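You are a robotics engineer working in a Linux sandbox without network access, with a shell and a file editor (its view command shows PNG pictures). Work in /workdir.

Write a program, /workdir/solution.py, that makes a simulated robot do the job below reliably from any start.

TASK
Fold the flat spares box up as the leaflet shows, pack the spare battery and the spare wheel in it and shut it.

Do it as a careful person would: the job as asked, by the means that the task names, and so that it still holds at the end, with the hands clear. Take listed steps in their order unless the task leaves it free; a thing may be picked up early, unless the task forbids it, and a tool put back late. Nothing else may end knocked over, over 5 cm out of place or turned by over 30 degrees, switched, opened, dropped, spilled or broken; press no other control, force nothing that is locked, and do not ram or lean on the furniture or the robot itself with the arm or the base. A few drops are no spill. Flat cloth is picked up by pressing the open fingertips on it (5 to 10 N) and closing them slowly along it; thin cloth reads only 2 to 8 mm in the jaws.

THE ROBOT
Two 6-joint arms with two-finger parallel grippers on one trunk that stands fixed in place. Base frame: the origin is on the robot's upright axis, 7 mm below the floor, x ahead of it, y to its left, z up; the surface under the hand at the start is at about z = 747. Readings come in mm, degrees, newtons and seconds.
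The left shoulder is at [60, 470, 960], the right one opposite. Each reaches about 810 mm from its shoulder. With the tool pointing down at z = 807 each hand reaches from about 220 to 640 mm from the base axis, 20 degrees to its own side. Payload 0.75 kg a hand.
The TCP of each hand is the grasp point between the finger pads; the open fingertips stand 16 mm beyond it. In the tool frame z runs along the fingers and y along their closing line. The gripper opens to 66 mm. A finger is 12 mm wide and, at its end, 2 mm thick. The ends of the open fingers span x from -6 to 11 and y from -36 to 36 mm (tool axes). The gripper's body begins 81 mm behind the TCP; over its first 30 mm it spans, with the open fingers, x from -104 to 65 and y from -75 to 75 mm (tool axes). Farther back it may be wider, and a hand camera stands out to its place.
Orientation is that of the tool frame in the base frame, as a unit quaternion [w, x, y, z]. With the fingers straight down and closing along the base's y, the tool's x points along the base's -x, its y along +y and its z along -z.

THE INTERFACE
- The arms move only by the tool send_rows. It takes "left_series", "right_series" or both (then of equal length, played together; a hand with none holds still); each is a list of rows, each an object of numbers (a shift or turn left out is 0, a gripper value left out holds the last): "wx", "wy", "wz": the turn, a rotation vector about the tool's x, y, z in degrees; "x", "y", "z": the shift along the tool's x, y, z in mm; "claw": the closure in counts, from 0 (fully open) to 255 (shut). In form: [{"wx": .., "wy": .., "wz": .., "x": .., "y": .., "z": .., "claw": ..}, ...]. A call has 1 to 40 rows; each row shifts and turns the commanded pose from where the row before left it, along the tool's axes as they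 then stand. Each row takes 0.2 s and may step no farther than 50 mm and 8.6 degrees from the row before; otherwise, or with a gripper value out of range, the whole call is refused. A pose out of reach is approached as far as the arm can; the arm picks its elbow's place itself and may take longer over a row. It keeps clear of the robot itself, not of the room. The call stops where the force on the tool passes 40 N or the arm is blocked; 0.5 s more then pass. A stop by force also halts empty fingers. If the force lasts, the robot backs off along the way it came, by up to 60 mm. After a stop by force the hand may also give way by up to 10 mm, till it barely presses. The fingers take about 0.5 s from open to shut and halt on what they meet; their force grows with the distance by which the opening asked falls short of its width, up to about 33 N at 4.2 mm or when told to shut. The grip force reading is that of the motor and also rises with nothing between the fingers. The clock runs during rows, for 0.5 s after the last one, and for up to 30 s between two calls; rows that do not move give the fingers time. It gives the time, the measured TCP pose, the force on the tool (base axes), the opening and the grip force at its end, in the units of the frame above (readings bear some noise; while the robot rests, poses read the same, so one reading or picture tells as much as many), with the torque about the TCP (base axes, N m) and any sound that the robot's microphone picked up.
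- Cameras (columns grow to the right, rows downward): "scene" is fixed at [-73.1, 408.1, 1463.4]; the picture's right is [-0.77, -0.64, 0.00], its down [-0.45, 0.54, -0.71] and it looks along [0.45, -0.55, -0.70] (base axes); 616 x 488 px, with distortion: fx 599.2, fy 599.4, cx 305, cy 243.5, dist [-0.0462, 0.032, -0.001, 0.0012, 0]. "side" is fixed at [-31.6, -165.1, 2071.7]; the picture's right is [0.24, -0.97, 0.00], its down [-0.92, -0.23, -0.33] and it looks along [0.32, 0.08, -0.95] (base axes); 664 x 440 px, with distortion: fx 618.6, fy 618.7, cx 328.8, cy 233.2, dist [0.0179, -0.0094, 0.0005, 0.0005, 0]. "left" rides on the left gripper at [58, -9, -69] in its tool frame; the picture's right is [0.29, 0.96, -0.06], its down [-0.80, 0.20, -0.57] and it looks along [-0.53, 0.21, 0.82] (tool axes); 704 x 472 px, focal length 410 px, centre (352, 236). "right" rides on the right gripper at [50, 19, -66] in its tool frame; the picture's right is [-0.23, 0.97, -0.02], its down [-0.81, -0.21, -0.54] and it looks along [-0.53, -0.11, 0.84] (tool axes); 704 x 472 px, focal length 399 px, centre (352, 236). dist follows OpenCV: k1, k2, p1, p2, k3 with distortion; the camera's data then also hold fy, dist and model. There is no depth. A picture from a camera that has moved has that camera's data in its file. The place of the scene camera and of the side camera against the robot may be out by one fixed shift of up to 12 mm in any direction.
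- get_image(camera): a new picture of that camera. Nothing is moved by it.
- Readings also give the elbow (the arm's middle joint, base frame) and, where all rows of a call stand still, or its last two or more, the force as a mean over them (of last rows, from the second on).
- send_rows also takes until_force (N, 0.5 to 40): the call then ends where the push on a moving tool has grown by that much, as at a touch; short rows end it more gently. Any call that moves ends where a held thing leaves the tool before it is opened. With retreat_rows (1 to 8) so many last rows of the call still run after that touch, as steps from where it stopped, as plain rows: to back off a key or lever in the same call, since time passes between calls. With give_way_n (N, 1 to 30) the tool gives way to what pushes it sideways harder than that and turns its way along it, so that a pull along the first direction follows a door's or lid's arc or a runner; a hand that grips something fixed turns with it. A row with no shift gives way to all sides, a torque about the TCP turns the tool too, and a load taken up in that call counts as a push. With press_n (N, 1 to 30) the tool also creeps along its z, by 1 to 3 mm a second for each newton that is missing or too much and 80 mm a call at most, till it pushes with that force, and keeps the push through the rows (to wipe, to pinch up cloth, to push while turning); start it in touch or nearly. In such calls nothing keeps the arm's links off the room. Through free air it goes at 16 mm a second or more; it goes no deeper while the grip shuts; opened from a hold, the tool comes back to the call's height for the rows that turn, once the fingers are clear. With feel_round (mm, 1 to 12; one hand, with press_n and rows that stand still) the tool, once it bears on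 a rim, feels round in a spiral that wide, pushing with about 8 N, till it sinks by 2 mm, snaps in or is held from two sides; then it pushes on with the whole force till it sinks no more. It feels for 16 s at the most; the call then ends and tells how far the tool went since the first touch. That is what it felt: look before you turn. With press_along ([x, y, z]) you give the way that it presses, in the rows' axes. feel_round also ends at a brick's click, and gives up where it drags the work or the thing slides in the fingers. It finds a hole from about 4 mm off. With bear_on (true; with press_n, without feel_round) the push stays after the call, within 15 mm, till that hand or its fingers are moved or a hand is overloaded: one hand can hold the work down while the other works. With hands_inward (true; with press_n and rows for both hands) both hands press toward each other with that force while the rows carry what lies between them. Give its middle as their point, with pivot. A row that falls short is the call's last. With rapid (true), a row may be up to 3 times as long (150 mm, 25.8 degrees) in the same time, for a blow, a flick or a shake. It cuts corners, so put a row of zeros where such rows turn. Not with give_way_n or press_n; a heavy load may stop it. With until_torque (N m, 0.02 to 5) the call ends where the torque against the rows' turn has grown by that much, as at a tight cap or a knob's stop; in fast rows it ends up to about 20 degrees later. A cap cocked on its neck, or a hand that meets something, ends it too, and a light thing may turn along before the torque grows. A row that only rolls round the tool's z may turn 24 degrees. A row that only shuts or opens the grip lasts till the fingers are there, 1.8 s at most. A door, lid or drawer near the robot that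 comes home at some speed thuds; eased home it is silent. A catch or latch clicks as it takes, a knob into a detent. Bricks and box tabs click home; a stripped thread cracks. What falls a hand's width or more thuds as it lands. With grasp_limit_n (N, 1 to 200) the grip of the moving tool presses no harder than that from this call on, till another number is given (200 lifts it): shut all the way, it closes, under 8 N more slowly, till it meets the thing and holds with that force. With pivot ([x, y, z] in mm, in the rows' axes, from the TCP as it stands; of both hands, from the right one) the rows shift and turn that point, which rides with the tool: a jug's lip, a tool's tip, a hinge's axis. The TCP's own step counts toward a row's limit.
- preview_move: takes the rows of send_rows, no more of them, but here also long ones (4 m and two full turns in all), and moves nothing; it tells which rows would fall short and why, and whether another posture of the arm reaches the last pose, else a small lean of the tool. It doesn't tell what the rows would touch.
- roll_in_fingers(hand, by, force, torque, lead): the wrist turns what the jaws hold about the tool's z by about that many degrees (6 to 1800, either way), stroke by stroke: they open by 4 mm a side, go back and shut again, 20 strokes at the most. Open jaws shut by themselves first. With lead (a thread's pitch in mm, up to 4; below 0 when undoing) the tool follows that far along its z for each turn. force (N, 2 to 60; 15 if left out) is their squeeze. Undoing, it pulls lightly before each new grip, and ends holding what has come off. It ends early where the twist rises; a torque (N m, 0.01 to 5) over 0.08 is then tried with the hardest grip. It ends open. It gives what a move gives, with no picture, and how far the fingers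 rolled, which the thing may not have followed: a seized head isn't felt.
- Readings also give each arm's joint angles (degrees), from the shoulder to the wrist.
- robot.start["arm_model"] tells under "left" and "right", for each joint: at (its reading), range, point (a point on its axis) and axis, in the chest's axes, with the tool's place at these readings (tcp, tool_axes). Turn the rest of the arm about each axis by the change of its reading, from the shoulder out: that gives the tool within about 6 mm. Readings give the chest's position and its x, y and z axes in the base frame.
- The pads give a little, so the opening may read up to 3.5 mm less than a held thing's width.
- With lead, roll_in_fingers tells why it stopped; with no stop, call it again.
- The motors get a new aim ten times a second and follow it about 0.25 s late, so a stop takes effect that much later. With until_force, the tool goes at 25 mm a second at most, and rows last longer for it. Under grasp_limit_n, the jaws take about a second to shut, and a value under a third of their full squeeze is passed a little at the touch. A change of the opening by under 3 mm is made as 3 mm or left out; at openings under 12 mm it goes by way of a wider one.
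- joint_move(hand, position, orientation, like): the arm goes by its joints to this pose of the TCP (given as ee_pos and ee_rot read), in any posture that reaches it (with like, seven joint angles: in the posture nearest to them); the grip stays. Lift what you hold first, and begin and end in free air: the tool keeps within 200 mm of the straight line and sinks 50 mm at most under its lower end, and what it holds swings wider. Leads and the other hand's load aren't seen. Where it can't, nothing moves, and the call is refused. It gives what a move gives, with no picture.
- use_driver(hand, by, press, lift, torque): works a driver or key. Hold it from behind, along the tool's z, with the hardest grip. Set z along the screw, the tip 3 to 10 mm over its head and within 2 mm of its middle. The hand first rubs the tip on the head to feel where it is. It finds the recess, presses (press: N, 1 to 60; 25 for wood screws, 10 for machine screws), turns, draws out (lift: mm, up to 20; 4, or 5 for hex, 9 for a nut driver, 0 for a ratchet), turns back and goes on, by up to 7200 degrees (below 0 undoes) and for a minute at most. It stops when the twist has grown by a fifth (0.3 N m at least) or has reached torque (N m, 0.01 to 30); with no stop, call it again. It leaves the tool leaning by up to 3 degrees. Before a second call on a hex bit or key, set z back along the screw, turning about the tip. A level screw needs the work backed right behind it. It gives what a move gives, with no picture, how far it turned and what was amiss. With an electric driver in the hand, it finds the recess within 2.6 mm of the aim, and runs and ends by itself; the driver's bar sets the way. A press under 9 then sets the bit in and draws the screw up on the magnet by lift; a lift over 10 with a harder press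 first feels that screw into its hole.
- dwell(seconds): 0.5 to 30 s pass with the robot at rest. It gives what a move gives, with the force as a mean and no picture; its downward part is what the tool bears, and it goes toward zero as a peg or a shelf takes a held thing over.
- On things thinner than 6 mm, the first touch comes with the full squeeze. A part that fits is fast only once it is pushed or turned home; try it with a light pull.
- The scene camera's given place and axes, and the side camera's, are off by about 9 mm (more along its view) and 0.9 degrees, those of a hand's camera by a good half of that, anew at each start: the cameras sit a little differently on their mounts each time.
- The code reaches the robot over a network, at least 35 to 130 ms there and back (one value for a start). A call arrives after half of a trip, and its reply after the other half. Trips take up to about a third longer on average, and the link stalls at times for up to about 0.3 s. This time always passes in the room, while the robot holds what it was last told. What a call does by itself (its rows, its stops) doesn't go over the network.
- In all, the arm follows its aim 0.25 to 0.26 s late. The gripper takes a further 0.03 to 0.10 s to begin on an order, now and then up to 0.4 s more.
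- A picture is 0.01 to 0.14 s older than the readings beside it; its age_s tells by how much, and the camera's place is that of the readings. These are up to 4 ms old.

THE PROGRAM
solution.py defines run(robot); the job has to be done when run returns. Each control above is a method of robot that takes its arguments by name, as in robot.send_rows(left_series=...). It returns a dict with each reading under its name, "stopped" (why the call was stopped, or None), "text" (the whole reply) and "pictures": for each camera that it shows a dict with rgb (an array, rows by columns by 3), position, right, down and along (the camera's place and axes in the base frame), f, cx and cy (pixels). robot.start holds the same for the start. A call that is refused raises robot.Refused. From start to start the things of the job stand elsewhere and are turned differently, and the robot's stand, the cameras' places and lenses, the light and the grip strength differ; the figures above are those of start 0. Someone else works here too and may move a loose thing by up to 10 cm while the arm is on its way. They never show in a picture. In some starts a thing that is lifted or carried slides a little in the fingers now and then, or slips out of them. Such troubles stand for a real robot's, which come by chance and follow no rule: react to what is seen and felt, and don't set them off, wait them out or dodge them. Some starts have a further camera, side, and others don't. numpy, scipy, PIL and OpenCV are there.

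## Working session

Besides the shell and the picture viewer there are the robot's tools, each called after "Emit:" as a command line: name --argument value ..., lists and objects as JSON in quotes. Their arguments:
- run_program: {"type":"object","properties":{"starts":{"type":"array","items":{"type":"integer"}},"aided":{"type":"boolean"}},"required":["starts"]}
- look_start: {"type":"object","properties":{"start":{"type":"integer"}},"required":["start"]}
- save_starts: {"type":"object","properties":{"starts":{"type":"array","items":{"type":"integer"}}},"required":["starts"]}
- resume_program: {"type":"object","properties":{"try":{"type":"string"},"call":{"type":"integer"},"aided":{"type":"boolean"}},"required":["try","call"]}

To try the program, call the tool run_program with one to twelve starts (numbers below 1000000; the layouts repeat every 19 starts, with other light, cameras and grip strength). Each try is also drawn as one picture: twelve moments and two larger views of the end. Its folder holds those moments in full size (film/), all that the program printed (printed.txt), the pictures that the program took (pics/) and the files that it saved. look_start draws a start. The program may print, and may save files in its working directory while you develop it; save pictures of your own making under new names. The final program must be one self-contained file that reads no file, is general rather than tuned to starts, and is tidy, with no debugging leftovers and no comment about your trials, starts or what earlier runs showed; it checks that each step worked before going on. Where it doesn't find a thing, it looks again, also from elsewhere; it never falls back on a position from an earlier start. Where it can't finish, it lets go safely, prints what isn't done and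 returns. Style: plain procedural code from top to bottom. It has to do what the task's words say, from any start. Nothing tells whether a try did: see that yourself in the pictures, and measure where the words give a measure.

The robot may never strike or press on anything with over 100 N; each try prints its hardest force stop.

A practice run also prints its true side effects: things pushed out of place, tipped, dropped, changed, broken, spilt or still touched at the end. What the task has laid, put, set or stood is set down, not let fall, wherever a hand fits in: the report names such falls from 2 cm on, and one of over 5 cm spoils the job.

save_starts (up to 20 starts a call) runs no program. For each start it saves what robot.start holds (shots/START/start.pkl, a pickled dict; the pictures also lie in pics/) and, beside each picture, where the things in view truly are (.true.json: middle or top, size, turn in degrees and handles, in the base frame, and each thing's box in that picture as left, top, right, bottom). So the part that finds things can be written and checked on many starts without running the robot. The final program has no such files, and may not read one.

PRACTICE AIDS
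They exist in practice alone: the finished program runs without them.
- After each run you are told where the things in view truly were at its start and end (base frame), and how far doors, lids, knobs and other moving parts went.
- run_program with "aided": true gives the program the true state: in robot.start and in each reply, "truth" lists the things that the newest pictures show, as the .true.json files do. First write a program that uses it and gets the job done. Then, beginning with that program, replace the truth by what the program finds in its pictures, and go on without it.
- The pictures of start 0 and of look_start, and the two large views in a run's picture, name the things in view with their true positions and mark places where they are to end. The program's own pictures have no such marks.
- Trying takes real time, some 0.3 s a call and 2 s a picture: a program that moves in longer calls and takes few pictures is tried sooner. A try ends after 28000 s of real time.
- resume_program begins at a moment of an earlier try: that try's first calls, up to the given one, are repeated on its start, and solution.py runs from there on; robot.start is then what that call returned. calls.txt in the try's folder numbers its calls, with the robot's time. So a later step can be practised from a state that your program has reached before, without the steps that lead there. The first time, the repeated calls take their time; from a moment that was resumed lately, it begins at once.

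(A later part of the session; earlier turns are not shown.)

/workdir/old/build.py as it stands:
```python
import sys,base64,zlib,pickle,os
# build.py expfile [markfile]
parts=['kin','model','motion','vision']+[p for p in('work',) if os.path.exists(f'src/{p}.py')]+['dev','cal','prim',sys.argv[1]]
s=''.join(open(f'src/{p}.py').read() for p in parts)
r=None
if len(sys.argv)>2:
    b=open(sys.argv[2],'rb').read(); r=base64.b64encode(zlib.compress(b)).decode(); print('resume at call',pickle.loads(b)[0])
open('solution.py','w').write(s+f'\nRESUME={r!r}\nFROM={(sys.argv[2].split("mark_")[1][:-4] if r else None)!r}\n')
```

View /workdir/m.png

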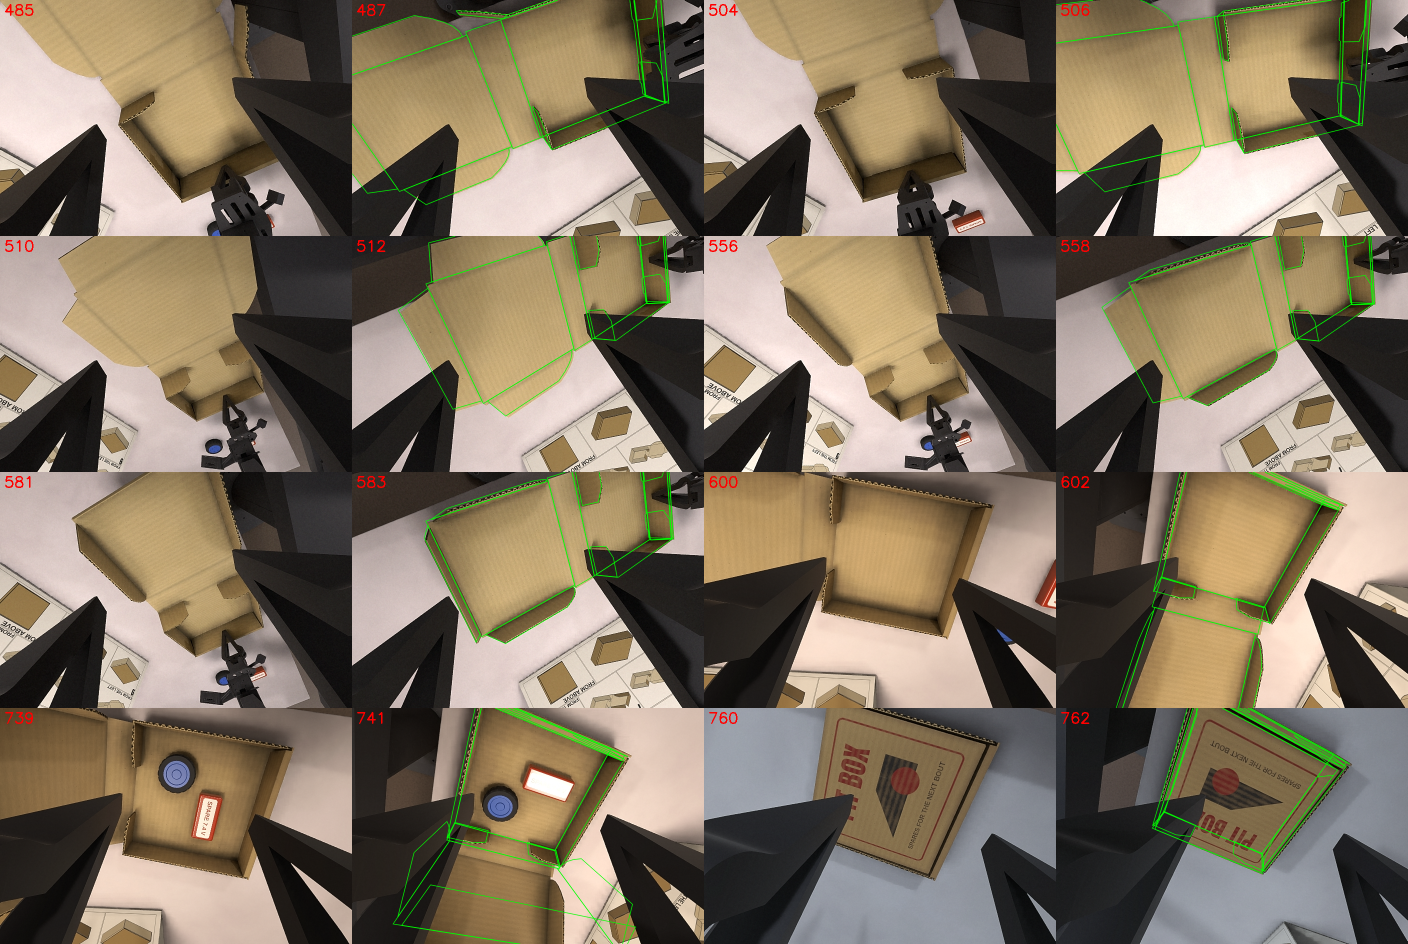

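```bash
cd /workdir && ls && wc -l src/*.py && cat src/model.py src/vision.py
```

```text
build.py
cams0.pkl
cams1.pkl
ed.py
fit0.py
fit1.py
fit2.py
fit3.py
fit4.py
fit5.py
fit6.py
geo0.py
it0.py
it1.py
lib.py
m.png
mkmark.py
mont.py
mv.py
mv2.py
mv3.py
old
pics
plat.py
reach1.py
rp.py
runs
shots
so.sh
solution.py
src
start0
summ.py
t.py
top.py
tr.sh
truthgeo.pkl
   92 src/dev.py
   19 src/exp1.py
  111 src/kin.py
  162 src/model.py
  219 src/motion.py
  247 src/vision.py
  714 src/work.py
 1564 total


# ---------------------------------------------------------------- the box and the fingers
# Box frame: origin under the middle of the floor panel, y toward the front wall, z up.

CARD = 3.0
FRONT_EDGE = vec(0, 98, 0)


def both_sides(half):
    return half + [(-x, y) for x, y in reversed(half)]


def make_panels():
    """name -> (parent, point on the crease, way that the flat panel points, outline)."""
    panels = {
        "floor": (None, (0, 0), EY, both_sides([(91.5, 96.6), (91.5, -96.6)])),
        "front": ("floor", (0, 96.6), EY, both_sides([(93, 144.6), (93, 101), (91.3, 96.6)])),
        "rim": ("front", (0, 144.6), EY, both_sides([(88.7, 151.3), (88.7, 144.6)])),
        "inner": ("rim", (0, 151.3), EY, both_sides(
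            [(32.8, 197.4), (34.8, 200.4), (65.9, 200.4), (67.9, 197.4), (85.8, 197.4), (88.7, 151.3)])),
        "back": ("floor", (0, -96.6), -EY, both_sides([(91.5, -96.6), (91.5, -144.8)])),
        "lid": ("back", (0, -144.8), -EY, both_sides([(87.3, -144.8), (87.3, -328)])),
        "flap": ("lid", (0, -328), -EY, both_sides([(82.3, -328), (70.4, -367.4)])),
    }
    for side, s in (("near", -1), ("far", 1)):
        for name, parent, (x, y), out, outline in (
                ("side", "floor", (91.5, 0), s * EX, [(91.5, 93), (139.5, 93), (139.5, -93), (91.5, -93)]),
                ("front ear", side + " side", (116, 93), EY,
                 [(94.7, 93), (94.7, 153), (127.6, 153), (137.6, 133), (137.6, 93)]),
                ("back ear", side + " side", (116, -93), -EY,
                 [(137.6, -93), (137.6, -128.3), (127.6, -148.6), (94.7, -148.6), (94.7, -93)]),
                ("wing", "lid", (87.3, -236), s * EX,
                 [(87.3, -150.3), (94.4, -152), (102.2, -157), (109.6, -164.7), (118, -177.1), (126.9, -194.6),
                  (126.9, -305.6), (87.3, -321.2)])):
            panels[side + " " + name] = (parent, (s * x, y), out, [(s * u, v) for u, v in outline][::s])
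    return {name: (parent, vec(*point, CARD / 2), out, np.array(outline, float))
            for name, (parent, point, out, outline) in panels.items()}


PANELS = make_panels()
CREASES = list(PANELS)[1:]
SLOTS = [np.array([(s * 32.1, 87.8), (s * 68.6, 87.8), (s * 68.6, 92.3), (s * 32.1, 92.3)][::s]) for s in (1, -1)]


def inside(outline, points):
    a, b = outline, np.roll(outline, -1, 0)
    x, y = points[:, :1], points[:, 1:2]
    crossing = a[:, 0] + (y - a[:, 1]) * (b[:, 0] - a[:, 0]) / (b[:, 1] - a[:, 1] + 1e-9)
    return (((a[:, 1] > y) != (b[:, 1] > y)) & (x < crossing)).sum(1) % 2 == 1


def make_edge_points():
    """Points along all outlines: panel number, place, outward normal, and whether the card is cut there."""
    rows = []
    for number, outline in [*enumerate(p[3] for p in PANELS.values()), (0, SLOTS[0]), (0, SLOTS[1])]:
        for a, b in zip(outline, np.roll(outline, -1, 0)):
            count = int(np.linalg.norm(b - a) / 4)
            along = unit(b - a)
            rows += [(number, *(a + (b - a) * (k + 0.5) / count), 0, -along[1], along[0], 0) for k in range(count)]
    rows = np.array(rows)
    beyond = rows[:, 1:3] + 0.8 * rows[:, 4:6]
    joined = np.any([inside(p[3], beyond) & (rows[:, 0] != k) for k, p in enumerate(PANELS.values())], axis=0)
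    return rows[:, 0].astype(int), rows[:, 1:4], rows[:, 4:7], ~joined


EDGE_PANEL, EDGE_POINT, EDGE_NORMAL, EDGE_CUT = make_edge_points()

TIP = vec(3.4, 0.0, 16.2)
FINGER = np.array([(-1.6, 0, 16.2), (8.4, 0, 16.2), (-1.6, 1.5, 16.2), (8.4, 1.5, 16.2),
                   (-16.6, 4.2, -25), (15.3, 4.2, -25), (-16.6, 20.1, -25), (16.4, 20.1, -25)])
OPEN = 66.0
ITEMS = ("battery", "wheel")
ITEM_HEIGHT = 19.0


def panel_poses(box, angles):
    """For each panel, the map from its place in the flat blank to the room."""
    poses = {"floor": box}
    for name, angle in zip(CREASES, angles):
        parent, point, out, _ = PANELS[name]
        poses[name] = poses[parent] @ about(point, vec(out[1], -out[0], 0) * angle)
    return poses


# ---------------------------------------------------------------- what is known
# One Gaussian estimate holds the box, its creases, and the errors of the joints and the cameras.

def make_layout():
    spreads = {"box": [100, 100, 12, 30], "pitch": [0.01], "shake": [0.1] * 3 + [0.4] * 3}
    spreads.update({name: [0.01] for name in CREASES})
    for hand in HANDS:
        spreads[hand + " joints"] = [1.0, 0.6, 0.6, 2.5, 1.5, 3.0]
        spreads[hand] = [0.5] * 3 + [6.0] * 3
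    for camera in ("scene", "side"):
        spreads[camera] = [1.0] * 3 + [12.0] * 3
    ends = np.cumsum([len(s) for s in spreads.values()])
    places = {name: np.arange(end - len(s), end) for (name, s), end in zip(spreads.items(), ends)}
    return places, np.concatenate(list(spreads.values()))


AT, SPREAD = make_layout()
AT_CREASES = np.concatenate([AT[name] for name in CREASES])
state = {}


def box_pose(x=None):
    x = state["x"] if x is None else x
    px, py, pz, yaw = x[AT["box"]]
    return pose(rz(yaw), (px, py, pz)) @ about(FRONT_EDGE, -EX * x[AT["pitch"][0]])


def panels_now(x=None):
    x = state["x"] if x is None else x
    return panel_poses(box_pose(x), x[AT_CREASES])


def angle(name):
    return float(state["x"][AT[name][0]])


def table_z():
    return state["x"][AT["box"][2]]


def box_place():
    """The box's x, y and turn."""
    return state["x"][AT["box"][[0, 1, 3]]]


def loosen(name, spread):
    """Note that a part of the estimate may have changed by about so much."""
    state["P"][AT[name], AT[name]] += np.square(spread)


def expect(name, value, spread):
    state["x"][AT[name]] = value
    loosen(name, spread)


def fix(name, value):
    """Set a part of the estimate anew, with no tie to the rest."""
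    k = AT[name]
    state["x"][k], state["P"][k], state["P"][:, k] = value, 0, 0
    state["P"][k, k] = SPREAD[k] ** 2


def true_tool(hand, read, joints, x):
    """Where the tool is, given where it is read."""
    return arm_chain(hand, joints + x[AT[hand + " joints"]])[0] @ inv(arm_chain(hand, joints)[0]) @ read


def read_joints(hand):
    return np.delete(state["reply"][hand + "_joint angles"], 2)


def tool_now(hand):
    return true_tool(hand, read_pose(state["reply"], hand), read_joints(hand), state["x"])


def gap_now(hand):
    return state["reply"][hand + "_finger_gap"]


# ---------------------------------------------------------------- seeing

def given_camera(picture):
    u, _, v = np.linalg.svd(np.array([picture["right"], picture["down"], picture["along"]], float).T)
    return pose(u @ v, picture["position"])


def camera_mount(view, x):
    error = x[AT[view["name"]]]
    return pose(turn(error[:3]), error[3:]) @ view["mount"]


def camera_pose(view, x):
    name, shake = view["name"], x[AT["shake"]]
    if name not in HANDS:
        error = x[AT[name]]
        return view["given"] @ pose(turn(error[:3]), error[3:])
    tool = true_tool(name, view["given"] @ inv(view["mount"]), view["joints"], x)
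    return tool @ pose(turn(shake[:3]), shake[3:]) @ camera_mount(view, x)


def project(view, camera, points):
    p = (points - camera[:3, 3]) @ camera[:3, :3]
    depth = np.maximum(p[..., 2], 1.0)
    u, v = p[..., 0] / depth, p[..., 1] / depth
    if "dist" in view:
        k1, k2, p1, p2, k3 = view["dist"]
        r2 = np.minimum(u * u + v * v, 1.0)
        radial = 1 + r2 * (k1 + r2 * (k2 + r2 * k3))
        u, v = (u * radial + 2 * p1 * u * v + p2 * (r2 + 2 * u * u),
                v * radial + p1 * (r2 + 2 * v * v) + 2 * p2 * u * v)
    return np.stack([u * view["f"] + view["cx"] - 0.5, v * view.get("fy", view["f"]) + view["cy"] - 0.5], -1)


def sample(image, pixels):
    """The image at pixels given as a grid; 0 outside the picture."""
    return cv2.remap(image, np.clip(pixels, -9, 9999).astype(np.float32), None, cv2.INTER_LINEAR)


def finger_corners(gap, side, length=1.0):
    corners = np.vstack([FINGER[:4], FINGER[:4] + (FINGER[4:] - FINGER[:4]) * length])
    return (corners + EY * gap / 2) * (1, side, 1)


def table_grid(step):
    return np.stack(np.meshgrid(np.arange(40, 800, step), np.arange(-800, 600, step), [table_z()],
                                indexing="ij"), -1)[:, :, 0]


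def prepare(name, picture):
    """A picture with its colours set against the table's white and a mask of what the fingers leave free."""
    view = dict(picture, name=name, given=given_camera(picture))
    rgb = cv2.GaussianBlur(picture["rgb"].astype(np.float32), (0, 0), 0.7)
    free = np.zeros(rgb.shape[:2], np.uint8)
    free[4:-4, 4:-4] = 1
    if name in HANDS:
        view.update(mount=state[name]["mount"], joints=read_joints(name), gap=gap_now(name))
        for side in (-1, 1):
            outline = project(view, camera_mount(view, state["x"]), finger_corners(view["gap"], side, 1.9))
            cv2.fillConvexPoly(free, cv2.convexHull(outline.astype(np.int32)), 0)
        free = cv2.erode(free, np.ones((9, 9)))
    view["free"] = free.astype(np.float32)
    pixels = project(view, camera_pose(view, state["x"]), table_grid(6))
    colours = sample(rgb, pixels)[sample(view["free"], pixels) > 0.99]
    if len(colours) < 50:
        colours = rgb[free > 0]
    light = colours[colours.sum(1) > 0.5 * np.percentile(colours.sum(1), 90)]
    white = np.median(light[light[:, 2] >= np.percentile(light[:, 2], 93)], axis=0)
    view["colour"] = rgb / np.maximum(white, 1)
    red, green, blue = np.moveaxis(view["colour"], 2, 0)
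    view["yellow"] = (red + green) / 2 - blue
    view["light"] = view["colour"].max(2)
    tan = view["yellow"] / (view["light"] + 0.05)
    lit = (view["light"] > 0.3) * view["free"]
    view["card"] = np.clip((tan - 0.17) / 0.07, -1, 1) * lit * (green > 0.55 * red)
    return view


def take(name):
    return prepare(name, command("get_image", camera=name)["pictures"][name])


def strongest_step(image, pixels, normals, reach):
    """Along each normal, where the image falls most steeply, and by how much."""
    offsets = np.arange(-reach - 1, reach + 1.1, 0.5)
    profile = sample(image, pixels[:, None] + normals[:, None] * offsets[:, None])
    fall = profile[:, :-2] - profile[:, 2:]
    best = fall.argmax(1)
    k, rows = np.clip(best, 1, fall.shape[1] - 2), np.arange(len(fall))
    a, b, c = fall[rows, k - 1], fall[rows, k], fall[rows, k + 1]
    shift = offsets[k + 1] + 0.25 * np.clip((c - a) / (2 * b - a - c + 1e-6), -1, 1)
    return pixels + normals * shift[:, None], b * (best == k)


def improve(x, residuals, places, scale, noise):
    """A robust Gauss-Newton step on the residuals and the present estimate; gives the new mean and covariance."""
    r = residuals(x)
    J = np.zeros((len(r), len(x)))
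    for k in places:
        nudged = x.copy()
        nudged[k] += 0.02
        J[:, k] = (residuals(nudged) - r) / 0.02
    known = np.linalg.inv(state["P"])
    step = np.zeros(len(x))
    for _ in range(6):
        weights = 1 / (1 + ((r + J @ step) / scale) ** 2) / noise ** 2
        H = known + J.T @ (J * weights[:, None])
        step = -np.linalg.solve(H, known @ (x - state["x"]) + J.T @ (weights * r))
    return x + step, np.linalg.inv(H)


def fit_fingers(view):
    """Find how the hand camera sits from the outline of the fingertips."""
    x, places = state["x"].copy(), AT[view["name"]]
    dark = -np.log(view["light"] + 0.3)
    points, ahead = [], []
    for side in (-1, 1):
        corners = finger_corners(view["gap"], side)
        outline = project(view, camera_mount(view, x), corners).astype(np.float32)
        hull = cv2.convexHull(outline, returnPoints=False).ravel()
        for a, b in zip(hull, np.roll(hull, -1)):
            count = 0 if min(a, b) > 3 else int(min(20, np.linalg.norm(outline[a] - outline[b]) / 4))
            points += [corners[a] + (corners[b] - corners[a]) * (k + 0.5) / count for k in range(count)]
            ahead += [unit(corners[b] - corners[a])] * count
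    points, ahead = np.array(points), np.array(ahead)
    mount = camera_mount(view, x)
    along = project(view, mount, points + ahead) - project(view, mount, points)
    normals = along[:, ::-1] * (1, -1) / np.linalg.norm(along, axis=1)[:, None]
    spread = min(4.0, np.sqrt(np.diag(state["P"])[places[3:]]).max())
    shifts = np.stack(np.meshgrid(*[np.linspace(-3.5, 3.5, 21) * spread] * 3), -1).reshape(-1, 3)
    pixels = project(view, mount, points - shifts[:, None])
    limit = np.array(dark.shape[::-1]) - 1
    contrast = sample(dark, np.clip(pixels - 5 * normals, 0, limit)) - sample(dark, np.clip(pixels + 5 * normals, 0, limit))
    x[places[3:]] += shifts[np.minimum(contrast, 0.3).sum(1).argmax()]
    for reach in (10, 6, 3, 3):
        found, strength = strongest_step(dark, project(view, camera_mount(view, x), points), normals, reach)
        good = (strength > 0.04) & np.all((found > 3) & (found < limit - 3), axis=1)

        def residuals(y):
            return ((project(view, camera_mount(view, y), points) - found) * normals).sum(1)[good]

        x, P = improve(x, residuals, places, reach / 4, 2.0)
    quality = np.sum(np.abs(residuals(x)) < 1.2) / len(points)
    if quality > 0.6:
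        state.update(x=x, P=P)
    return quality


def edge_points(x, chosen, heights):
    T = np.array(list(panels_now(x).values()))[EDGE_PANEL[chosen]]
    points = np.einsum("nij,nj->ni", T[:, :3, :3], EDGE_POINT[chosen] + np.outer(heights, EZ)) + T[:, :3, 3]
    return points, np.einsum("nij,nj->ni", T[:, :3, :3], EDGE_NORMAL[chosen]), T[:, :3, 2]


def picture_normals(view, camera, points, outward, up):
    pixels = project(view, camera, points)
    along = project(view, camera, points + np.cross(outward, up)) - pixels
    normals = along[:, ::-1] * (1, -1) / (np.linalg.norm(along, axis=1)[:, None] + 1e-9)
    side = ((project(view, camera, points + outward) - pixels) * normals).sum(1)
    return pixels, normals * np.sign(side)[:, None]


def find_blank(views):
    """Search the whole table for the flat blank's shape, and tell its ends apart by its outline."""
    step = 5
    grid = table_grid(step)
    seen = sum(sample(v["card"], project(v, camera_pose(v, state["x"]), grid)) for v in views)
    seen = cv2.copyMakeBorder(np.clip(seen, -1, 1), 85, 85, 85, 85, cv2.BORDER_CONSTANT)
    matches = []
    for yaw in range(-90, 270, 3):
        shape = np.zeros((171, 171), np.float32)
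        for _, _, _, outline in PANELS.values():
            corners = outline @ rz(yaw)[:2, :2].T / step + 85
            cv2.fillPoly(shape, [np.round(corners[:, ::-1]).astype(np.int32)], 1)
        match = cv2.matchTemplate(seen, 2 * shape - cv2.dilate(shape, np.ones((11, 11))), cv2.TM_CCORR)
        matches.append((match.max() / shape.sum(), *grid[np.unravel_index(match.argmax(), match.shape)], yaw))
    x, P, fits = state["x"], state["P"], []
    for match in (max(matches[:60]), max(matches[60:])):
        state.update(x=x.copy(), P=P.copy())
        expect("box", match[1:], [30, 30, 0, 8])
        fits.append((sum(fit_flat(view, 30, 4.5) for view in views), state["x"], state["P"]))
    _, state["x"], state["P"] = max(fits, key=lambda fit: fit[0])
    return max(matches)[0] > 0.2


def fit_flat(view, shift, swing):
    """Lay the flat blank's outline on a picture; gives how many of its points were met, or 0 if too few."""
    x = state["x"].copy()
    camera = camera_pose(view, x)
    chosen = np.flatnonzero(EDGE_CUT)
    heights = np.full(len(chosen), CARD)
    points, outward, up = edge_points(x, chosen[::2], heights[::2])
    shifts = np.stack(np.meshgrid(*[np.arange(-shift, shift + 1, 3.0)] * 2, [0.0]), -1).reshape(-1, 1, 3)
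    best = (-np.inf,)
    for yaw in np.arange(-swing, swing + 0.1, 1.5):
        T = about(box_pose(x)[:3, 3], EZ * yaw)
        on, off = (sample(view["card"], project(view, camera, apply(T, points + d * outward) + shifts)) for d in (-5, 5))
        score = np.minimum(on, -off).clip(0).sum(1) + np.minimum(on, 0).sum(1)
        best = max(best, (score.max(), *shifts[score.argmax(), 0], yaw))
    x[AT["box"]] += best[1:]
    name = view["name"]
    places = np.concatenate([AT[n] for n in ["box", name] + ([name + " joints", "shake"] if name in HANDS else [])])
    for reach in (12, 8, 5, 3, 2) if name in HANDS else (5, 3, 2):
        pixels, normals = picture_normals(view, camera_pose(view, x), *edge_points(x, chosen, heights))
        found, strength = strongest_step(view["yellow"], pixels, normals, reach)
        shown = sample(view["free"], pixels[None])[0] > 0.99
        good = shown & (strength > 0.03)

        def residuals(y):
            pixels = project(view, camera_pose(view, y), edge_points(y, chosen[good], heights[good])[0])
            return ((pixels - found[good]) * normals[good]).sum(1)

        x, P = improve(x, residuals, places, reach / 4, 1.0)
    hits = np.sum(np.abs(residuals(x)) < 0.8)
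    if hits > max(40, 0.3 * shown.sum()):
        state.update(x=x, P=P)
        fix("shake", 0)
        return hits
    return 0


def spot(view, item):
    """Look for the battery's red case or the wheel's blue hub and note its middle and turn; tells if it was seen."""
    step = 1.5
    grid = table_grid(step) + ITEM_HEIGHT * EZ
    pixels = project(view, camera_pose(view, state["x"]), grid)
    red, green, blue = np.moveaxis(sample(view["colour"], pixels), 2, 0)
    if item == "battery":
        mask, shortest, longest = (green < 0.6 * red) & (blue < 0.75 * red) & (red > 0.2), (62, 17), (100, 56)
    else:
        mask, shortest, longest = (red < 0.62 * blue) & (blue > 0.22), (24, 21), (46, 44)
    mask = cv2.morphologyEx(mask.astype(np.uint8), cv2.MORPH_CLOSE, np.ones((3, 3)))
    last, found = state["items"].get(item, box_place()), []
    for contour in cv2.findContours(mask, cv2.RETR_EXTERNAL, cv2.CHAIN_APPROX_NONE)[0]:
        hull = cv2.convexHull(grid[contour[:, 0, 1], contour[:, 0, 0], :2].astype(np.float32))
        middle, size, yaw = cv2.minAreaRect(hull)
        yaw += 90 * (size[0] < size[1])
        size = np.sort(size)[::-1] + step
        oblong = size[0] > 1.35 * size[1]
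        if np.all((size > shortest) & (size < longest)) and oblong == (item == "battery") \
                and cv2.contourArea(hull) > 0.6 * size.prod():
            found.append(vec(*middle, ((yaw + 90) % 180 - 90) * oblong))
    if found:
        state["items"][item] = min(found, key=lambda place: np.linalg.norm((place - last)[:2]))
    return bool(found)
```

```bash
cd /workdir && cat src/dev.py rp.py build.py
```

```text
# ---- development harness
import pickle, base64, traceback, zlib, sys
np.set_printoptions(suppress=True, linewidth=200, precision=1)
LOG = []
TRUE = {'front wall': 'front', 'wall top': 'rim', 'inner wall': 'inner', 'back wall': 'back', 'lid': 'lid', 'lid flap': 'flap'}
for a_, b_ in (('right', 'near'), ('left', 'far')):
    TRUE.update({a_ + ' side': b_ + ' side', a_ + ' front ear': b_ + ' front ear', a_ + ' back ear': b_ + ' back ear', a_ + ' lid wing': b_ + ' wing'})
def short(n): return ''.join(w[0] for w in n.split()) if ' ' in n else n
class Spy:
    def __init__(s, robot, n=0):
        s.r, s.n, s.start, s.Refused, s.truth, s.known, s.shown = robot, n, robot.start, robot.Refused, {t['name']: t for t in robot.start.get('truth', [])}, {}, {}
        s.f = open('trace.txt', 'w')
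    def __getattr__(s, name):
        def call(**a):
            s.n += 1
            r = getattr(s.r, name)(**a)
            if 'truth' in r: s.truth = {t['name']: t for t in r['truth']}
            who = [f.name for f in traceback.extract_stack() if f.name not in ('call', 'command', 'play', 'follow', 'move', 'run', 'see_through', 'main', '<module>', 'dev_see')][-3:]
            if name != 'get_image':
                ang = {TRUE[k[16:]]: t['now'] for k, t in s.truth.items() if k[16:] in TRUE}
                ch = {k: v for k, v in ang.items() if abs(v - s.shown.get(k, 0)) > 1.4}; s.shown.update(ch)
                b = s.truth.get('flat spares box')
                hs = [h for h in HANDS if h + '_series' in a]; old = state['reply']; state['reply'] = r
                print('#%d' % s.n, '>'.join(who), *['%s g%.0f/%.0f F%s m%s' % (h[0], gap_now(h), r[h + '_grasp_force'], ints(r[h + '_force']), ints(miss(h))) for h in hs],
                      '| %s %s' % (ints(b['centre'][:2] + [b.get('yaw', 0) % 360 - 180]), b.get('tilt')) if b else '', *['%s=%.0f' % (short(k), v) for k, v in ch.items()], file=s.f)
                state['reply'] = old
            for l in r['text'].split('\n'):
                if name != 'get_image' and not l.startswith(('left_', 'right_', 'left joints', 'right joints', 'chest', 'time_s', 'truth', 'stops so far')):
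                    print('   #%d' % s.n, who[-2:], l[:150]); print('   ', l[:250], file=s.f)
            return r
        return call
def ints(v): return '(' + ','.join('%d' % round(x) for x in v) + ')'
def snapshot():
    return pickle.dumps({k: v for k, v in state.items() if k != 'robot' and k != 'reply'} | {'reply': {k: v for k, v in state['reply'].items() if k not in ('pictures', 'truth')}})
def true_state():
    T = state['robot'].truth; out = {TRUE[k[16:]]: t['now'] for k, t in T.items() if k[16:] in TRUE}
    P, Q = ([(0, 0, 1.5)], [T['flat spares box']['centre']]) if 'flat spares box' in T else ([], [])
    for k, n in (('right side', 'near side'), ('left side', 'far side'), ('front wall', 'front'), ('back wall', 'back')):
        if 'flat spares box ' + k in T: P.append(PANELS[n][1]); Q.append(T['flat spares box ' + k]['pivot'])
    if len(P) > 2:
        P, Q = np.array(P, float), np.array(Q, float)
        pitch = -np.degrees(np.arcsin(np.polyfit(P[:, 1], Q[:, 2], 1)[0])) if angle('pitch') > 1 and np.ptp(P[:, 1]) > 0 else angle('pitch')
        P = apply(about(FRONT_EDGE, -EX * pitch), P)
        p, q = (P - P.mean(0))[:, :2] @ (1, 1j), (Q - Q.mean(0))[:, :2] @ (1, 1j)
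        yaw = np.degrees(np.angle((q * p.conj()).sum()))
        out['box'] = vec(*(Q.mean(0) - rz(yaw) @ P.mean(0)), yaw); out['pitch'] = pitch
    return out
def pack_view(view):
    return {k: (cv2.imencode('.png', v)[1] if k == 'rgb' else v) for k, v in view.items() if not isinstance(v, np.ndarray) or v.size < 100 or k == 'rgb'}
real_fit = globals().get('fit_box')
def fit_box(view):
    t = true_state(); n = state['robot'].n
    LOG.append(dict(n=n, view=pack_view(view), truth=t, state=snapshot()))
    loose = [c for c in CREASES if state['P'][AT[c][0], AT[c][0]] > 4]
    if SYNC:
        state['flip'] = not state.get('flip')
        for k, v in t.items():
            if k == 'box': state['x'][AT['box'][[0, 1, 3]]] = (v + state['bias'])[[0, 1, 3]]
            else: state['x'][AT[k]] = v
        if not state['flip']:
            for k in t:
                for i in (AT[k][[0, 1, 3]] if k == 'box' else AT[k]): state['P'][i] = 0; state['P'][:, i] = 0; state['P'][i, i] = 0.2
            print(' #%d look' % n, box_place(), *['%s=%.0f' % (short(c), angle(c)) for c in loose])
        return not state['flip']
    ok = real_fit(view)
    print(' #%d %s' % (n, view['name'][0]), 'ok' if ok else 'BAD', box_place(), *(['err', (state['x'][AT['box']] - t['box'] - state['bias'])] if 'box' in t and 'bias' in state else []),
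          *['%s=%.0f%s' % (short(c), angle(c), '(%.0f)' % t[c] if c in t else '') for c in CREASES if c in loose or abs(angle(c) - t.get(c, angle(c))) > 5])
    return ok
def run(robot):
    out = sys.stdout; sys.stdout = open('out.txt', 'w'); first = 0
    try:
        if RESUME:
            n, first, s = pickle.loads(zlib.decompress(base64.b64decode(RESUME)))
            state.update(pickle.loads(s)); state['robot'] = Spy(robot, n)
        else:
            begin(Spy(robot))
        for k, step in list(enumerate(STEPS))[first:LAST]:
            print('== %d %s #%d t%.0f' % (k, step[0], state['robot'].n, state['reply']['time_s'])); print('==', k, step[0], file=state['robot'].f)
            open('mark_%d.pkl' % k, 'wb').write(pickle.dumps((state['robot'].n, k, snapshot())))
            if not see_through(*step): back_off(); print('FAILED', step[0]); break
            if k == 0:
                t = true_state()
                if 'box' in t: state['bias'] = state['x'][AT['box']] - t['box']; print('bias', state['bias'])
        else:
            open('mark_%d.pkl' % (k + 1), 'wb').write(pickle.dumps((state['robot'].n, k + 1, snapshot())))
            print('DONE #%d t%.0f' % (state['robot'].n, state['reply']['time_s'])); withdraw('left')
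    except Exception:
        traceback.print_exc(file=sys.stdout)
    sys.stdout.close(); sys.stdout = out; state['robot'].f.close()
    pickle.dump(LOG, open('log.pkl', 'wb'))
exec(open('lib.py').read())
import types
def load_pic(f):
    p=json.load(open(f[:-4]+'.json')); p['rgb']=cv2.imread(f)[:,:,::-1].copy(); name=f[:-4].split('_')[-1]
    if name in HANDS:
        q=joints_for(name,given_camera(p)@inv(state[name]['mount'])); state['reply']=dict(state['reply']); state['reply'][name+'_joint angles']=np.insert(q,2,0)
    return prepare(name,p)
def start_of(d):
    n=int(d.rstrip('/').split('start')[-1]); begin(types.SimpleNamespace(start=pickle.load(open(f'shots/{n}/start.pkl','rb'))))
def draw(view,x=None,col=(0,255,0),im=None):
    x=state['x'] if x is None else x
    im=view['rgb'][:,:,::-1].copy() if im is None else im; cam=camera_pose(view,x)
    for n,T in panels_now(x).items():
        o=PANELS[n][3]; cv2.polylines(im,[np.round(project(view,cam,apply(T,np.c_[o,np.full(len(o),1.5)]))*16).astype(np.int32)],True,col,1,cv2.LINE_AA,4)
    return im
def sheet(ims,cols,scale,out='m.png'):
    ims=[cv2.resize(i,(int(704*scale),int(472*scale)),interpolation=cv2.INTER_AREA) for i in ims]
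    while len(ims)%cols: ims.append(ims[0]*0)
    cv2.imwrite(out,np.vstack([np.hstack(ims[k:k+cols]) for k in range(0,len(ims),cols)]))
def entries(d):
    L=pickle.load(open(d+'/log.pkl','rb')); sync='SYNC=True' in open(d+'/solution.py').read(); prev=None
    for e in L:
        s=pickle.loads(e['state']); e['run']=d[5:]
        if sync and s.get('flip') and prev is not None: s['x'],s['P']=prev['x'].copy(),prev['P'].copy(); e['second']=True
        e['s']=prev=s
    return L
def enter(e):
    import copy
    state.update(copy.deepcopy(e['s'])); v=dict(e['view']); v['rgb']=cv2.imdecode(v['rgb'],1)
    xt=state['x'].copy()
    for k,val in e['truth'].items():
        if k=='box': xt[AT['box'][[0,1,3]]]=(val+state.get('bias',0))[[0,1,3]]
        else: xt[AT[k]]=val
    return prepare(v['name'],v),xt
def label(im,t): cv2.putText(im,t,(8,30),0,1.0,(0,0,255),2); return im
import sys,base64,zlib,pickle,os
# build.py [final] [sync] [last=N] [markfile]
A=sys.argv[1:]
parts=['kin','model','motion','vision','work']+([] if 'final' in A else ['dev'])+[a[4:] for a in A if a.startswith('exp=')]
s=''.join(open(f'src/{p}.py').read() for p in parts)
if 'final' not in A:
    r=None
    for a in A:
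        if a.endswith('.pkl'):
            b=open(a,'rb').read(); r=base64.b64encode(zlib.compress(b)).decode(); print('resume at call',pickle.loads(b)[0])
    s+=f'\nRESUME={r!r}\nSYNC={"sync" in A}\nLAST={next((a[5:] for a in A if a.startswith("last=")),None)}\n'
open('solution.py','w').write(s); compile(s,'s','exec')
```

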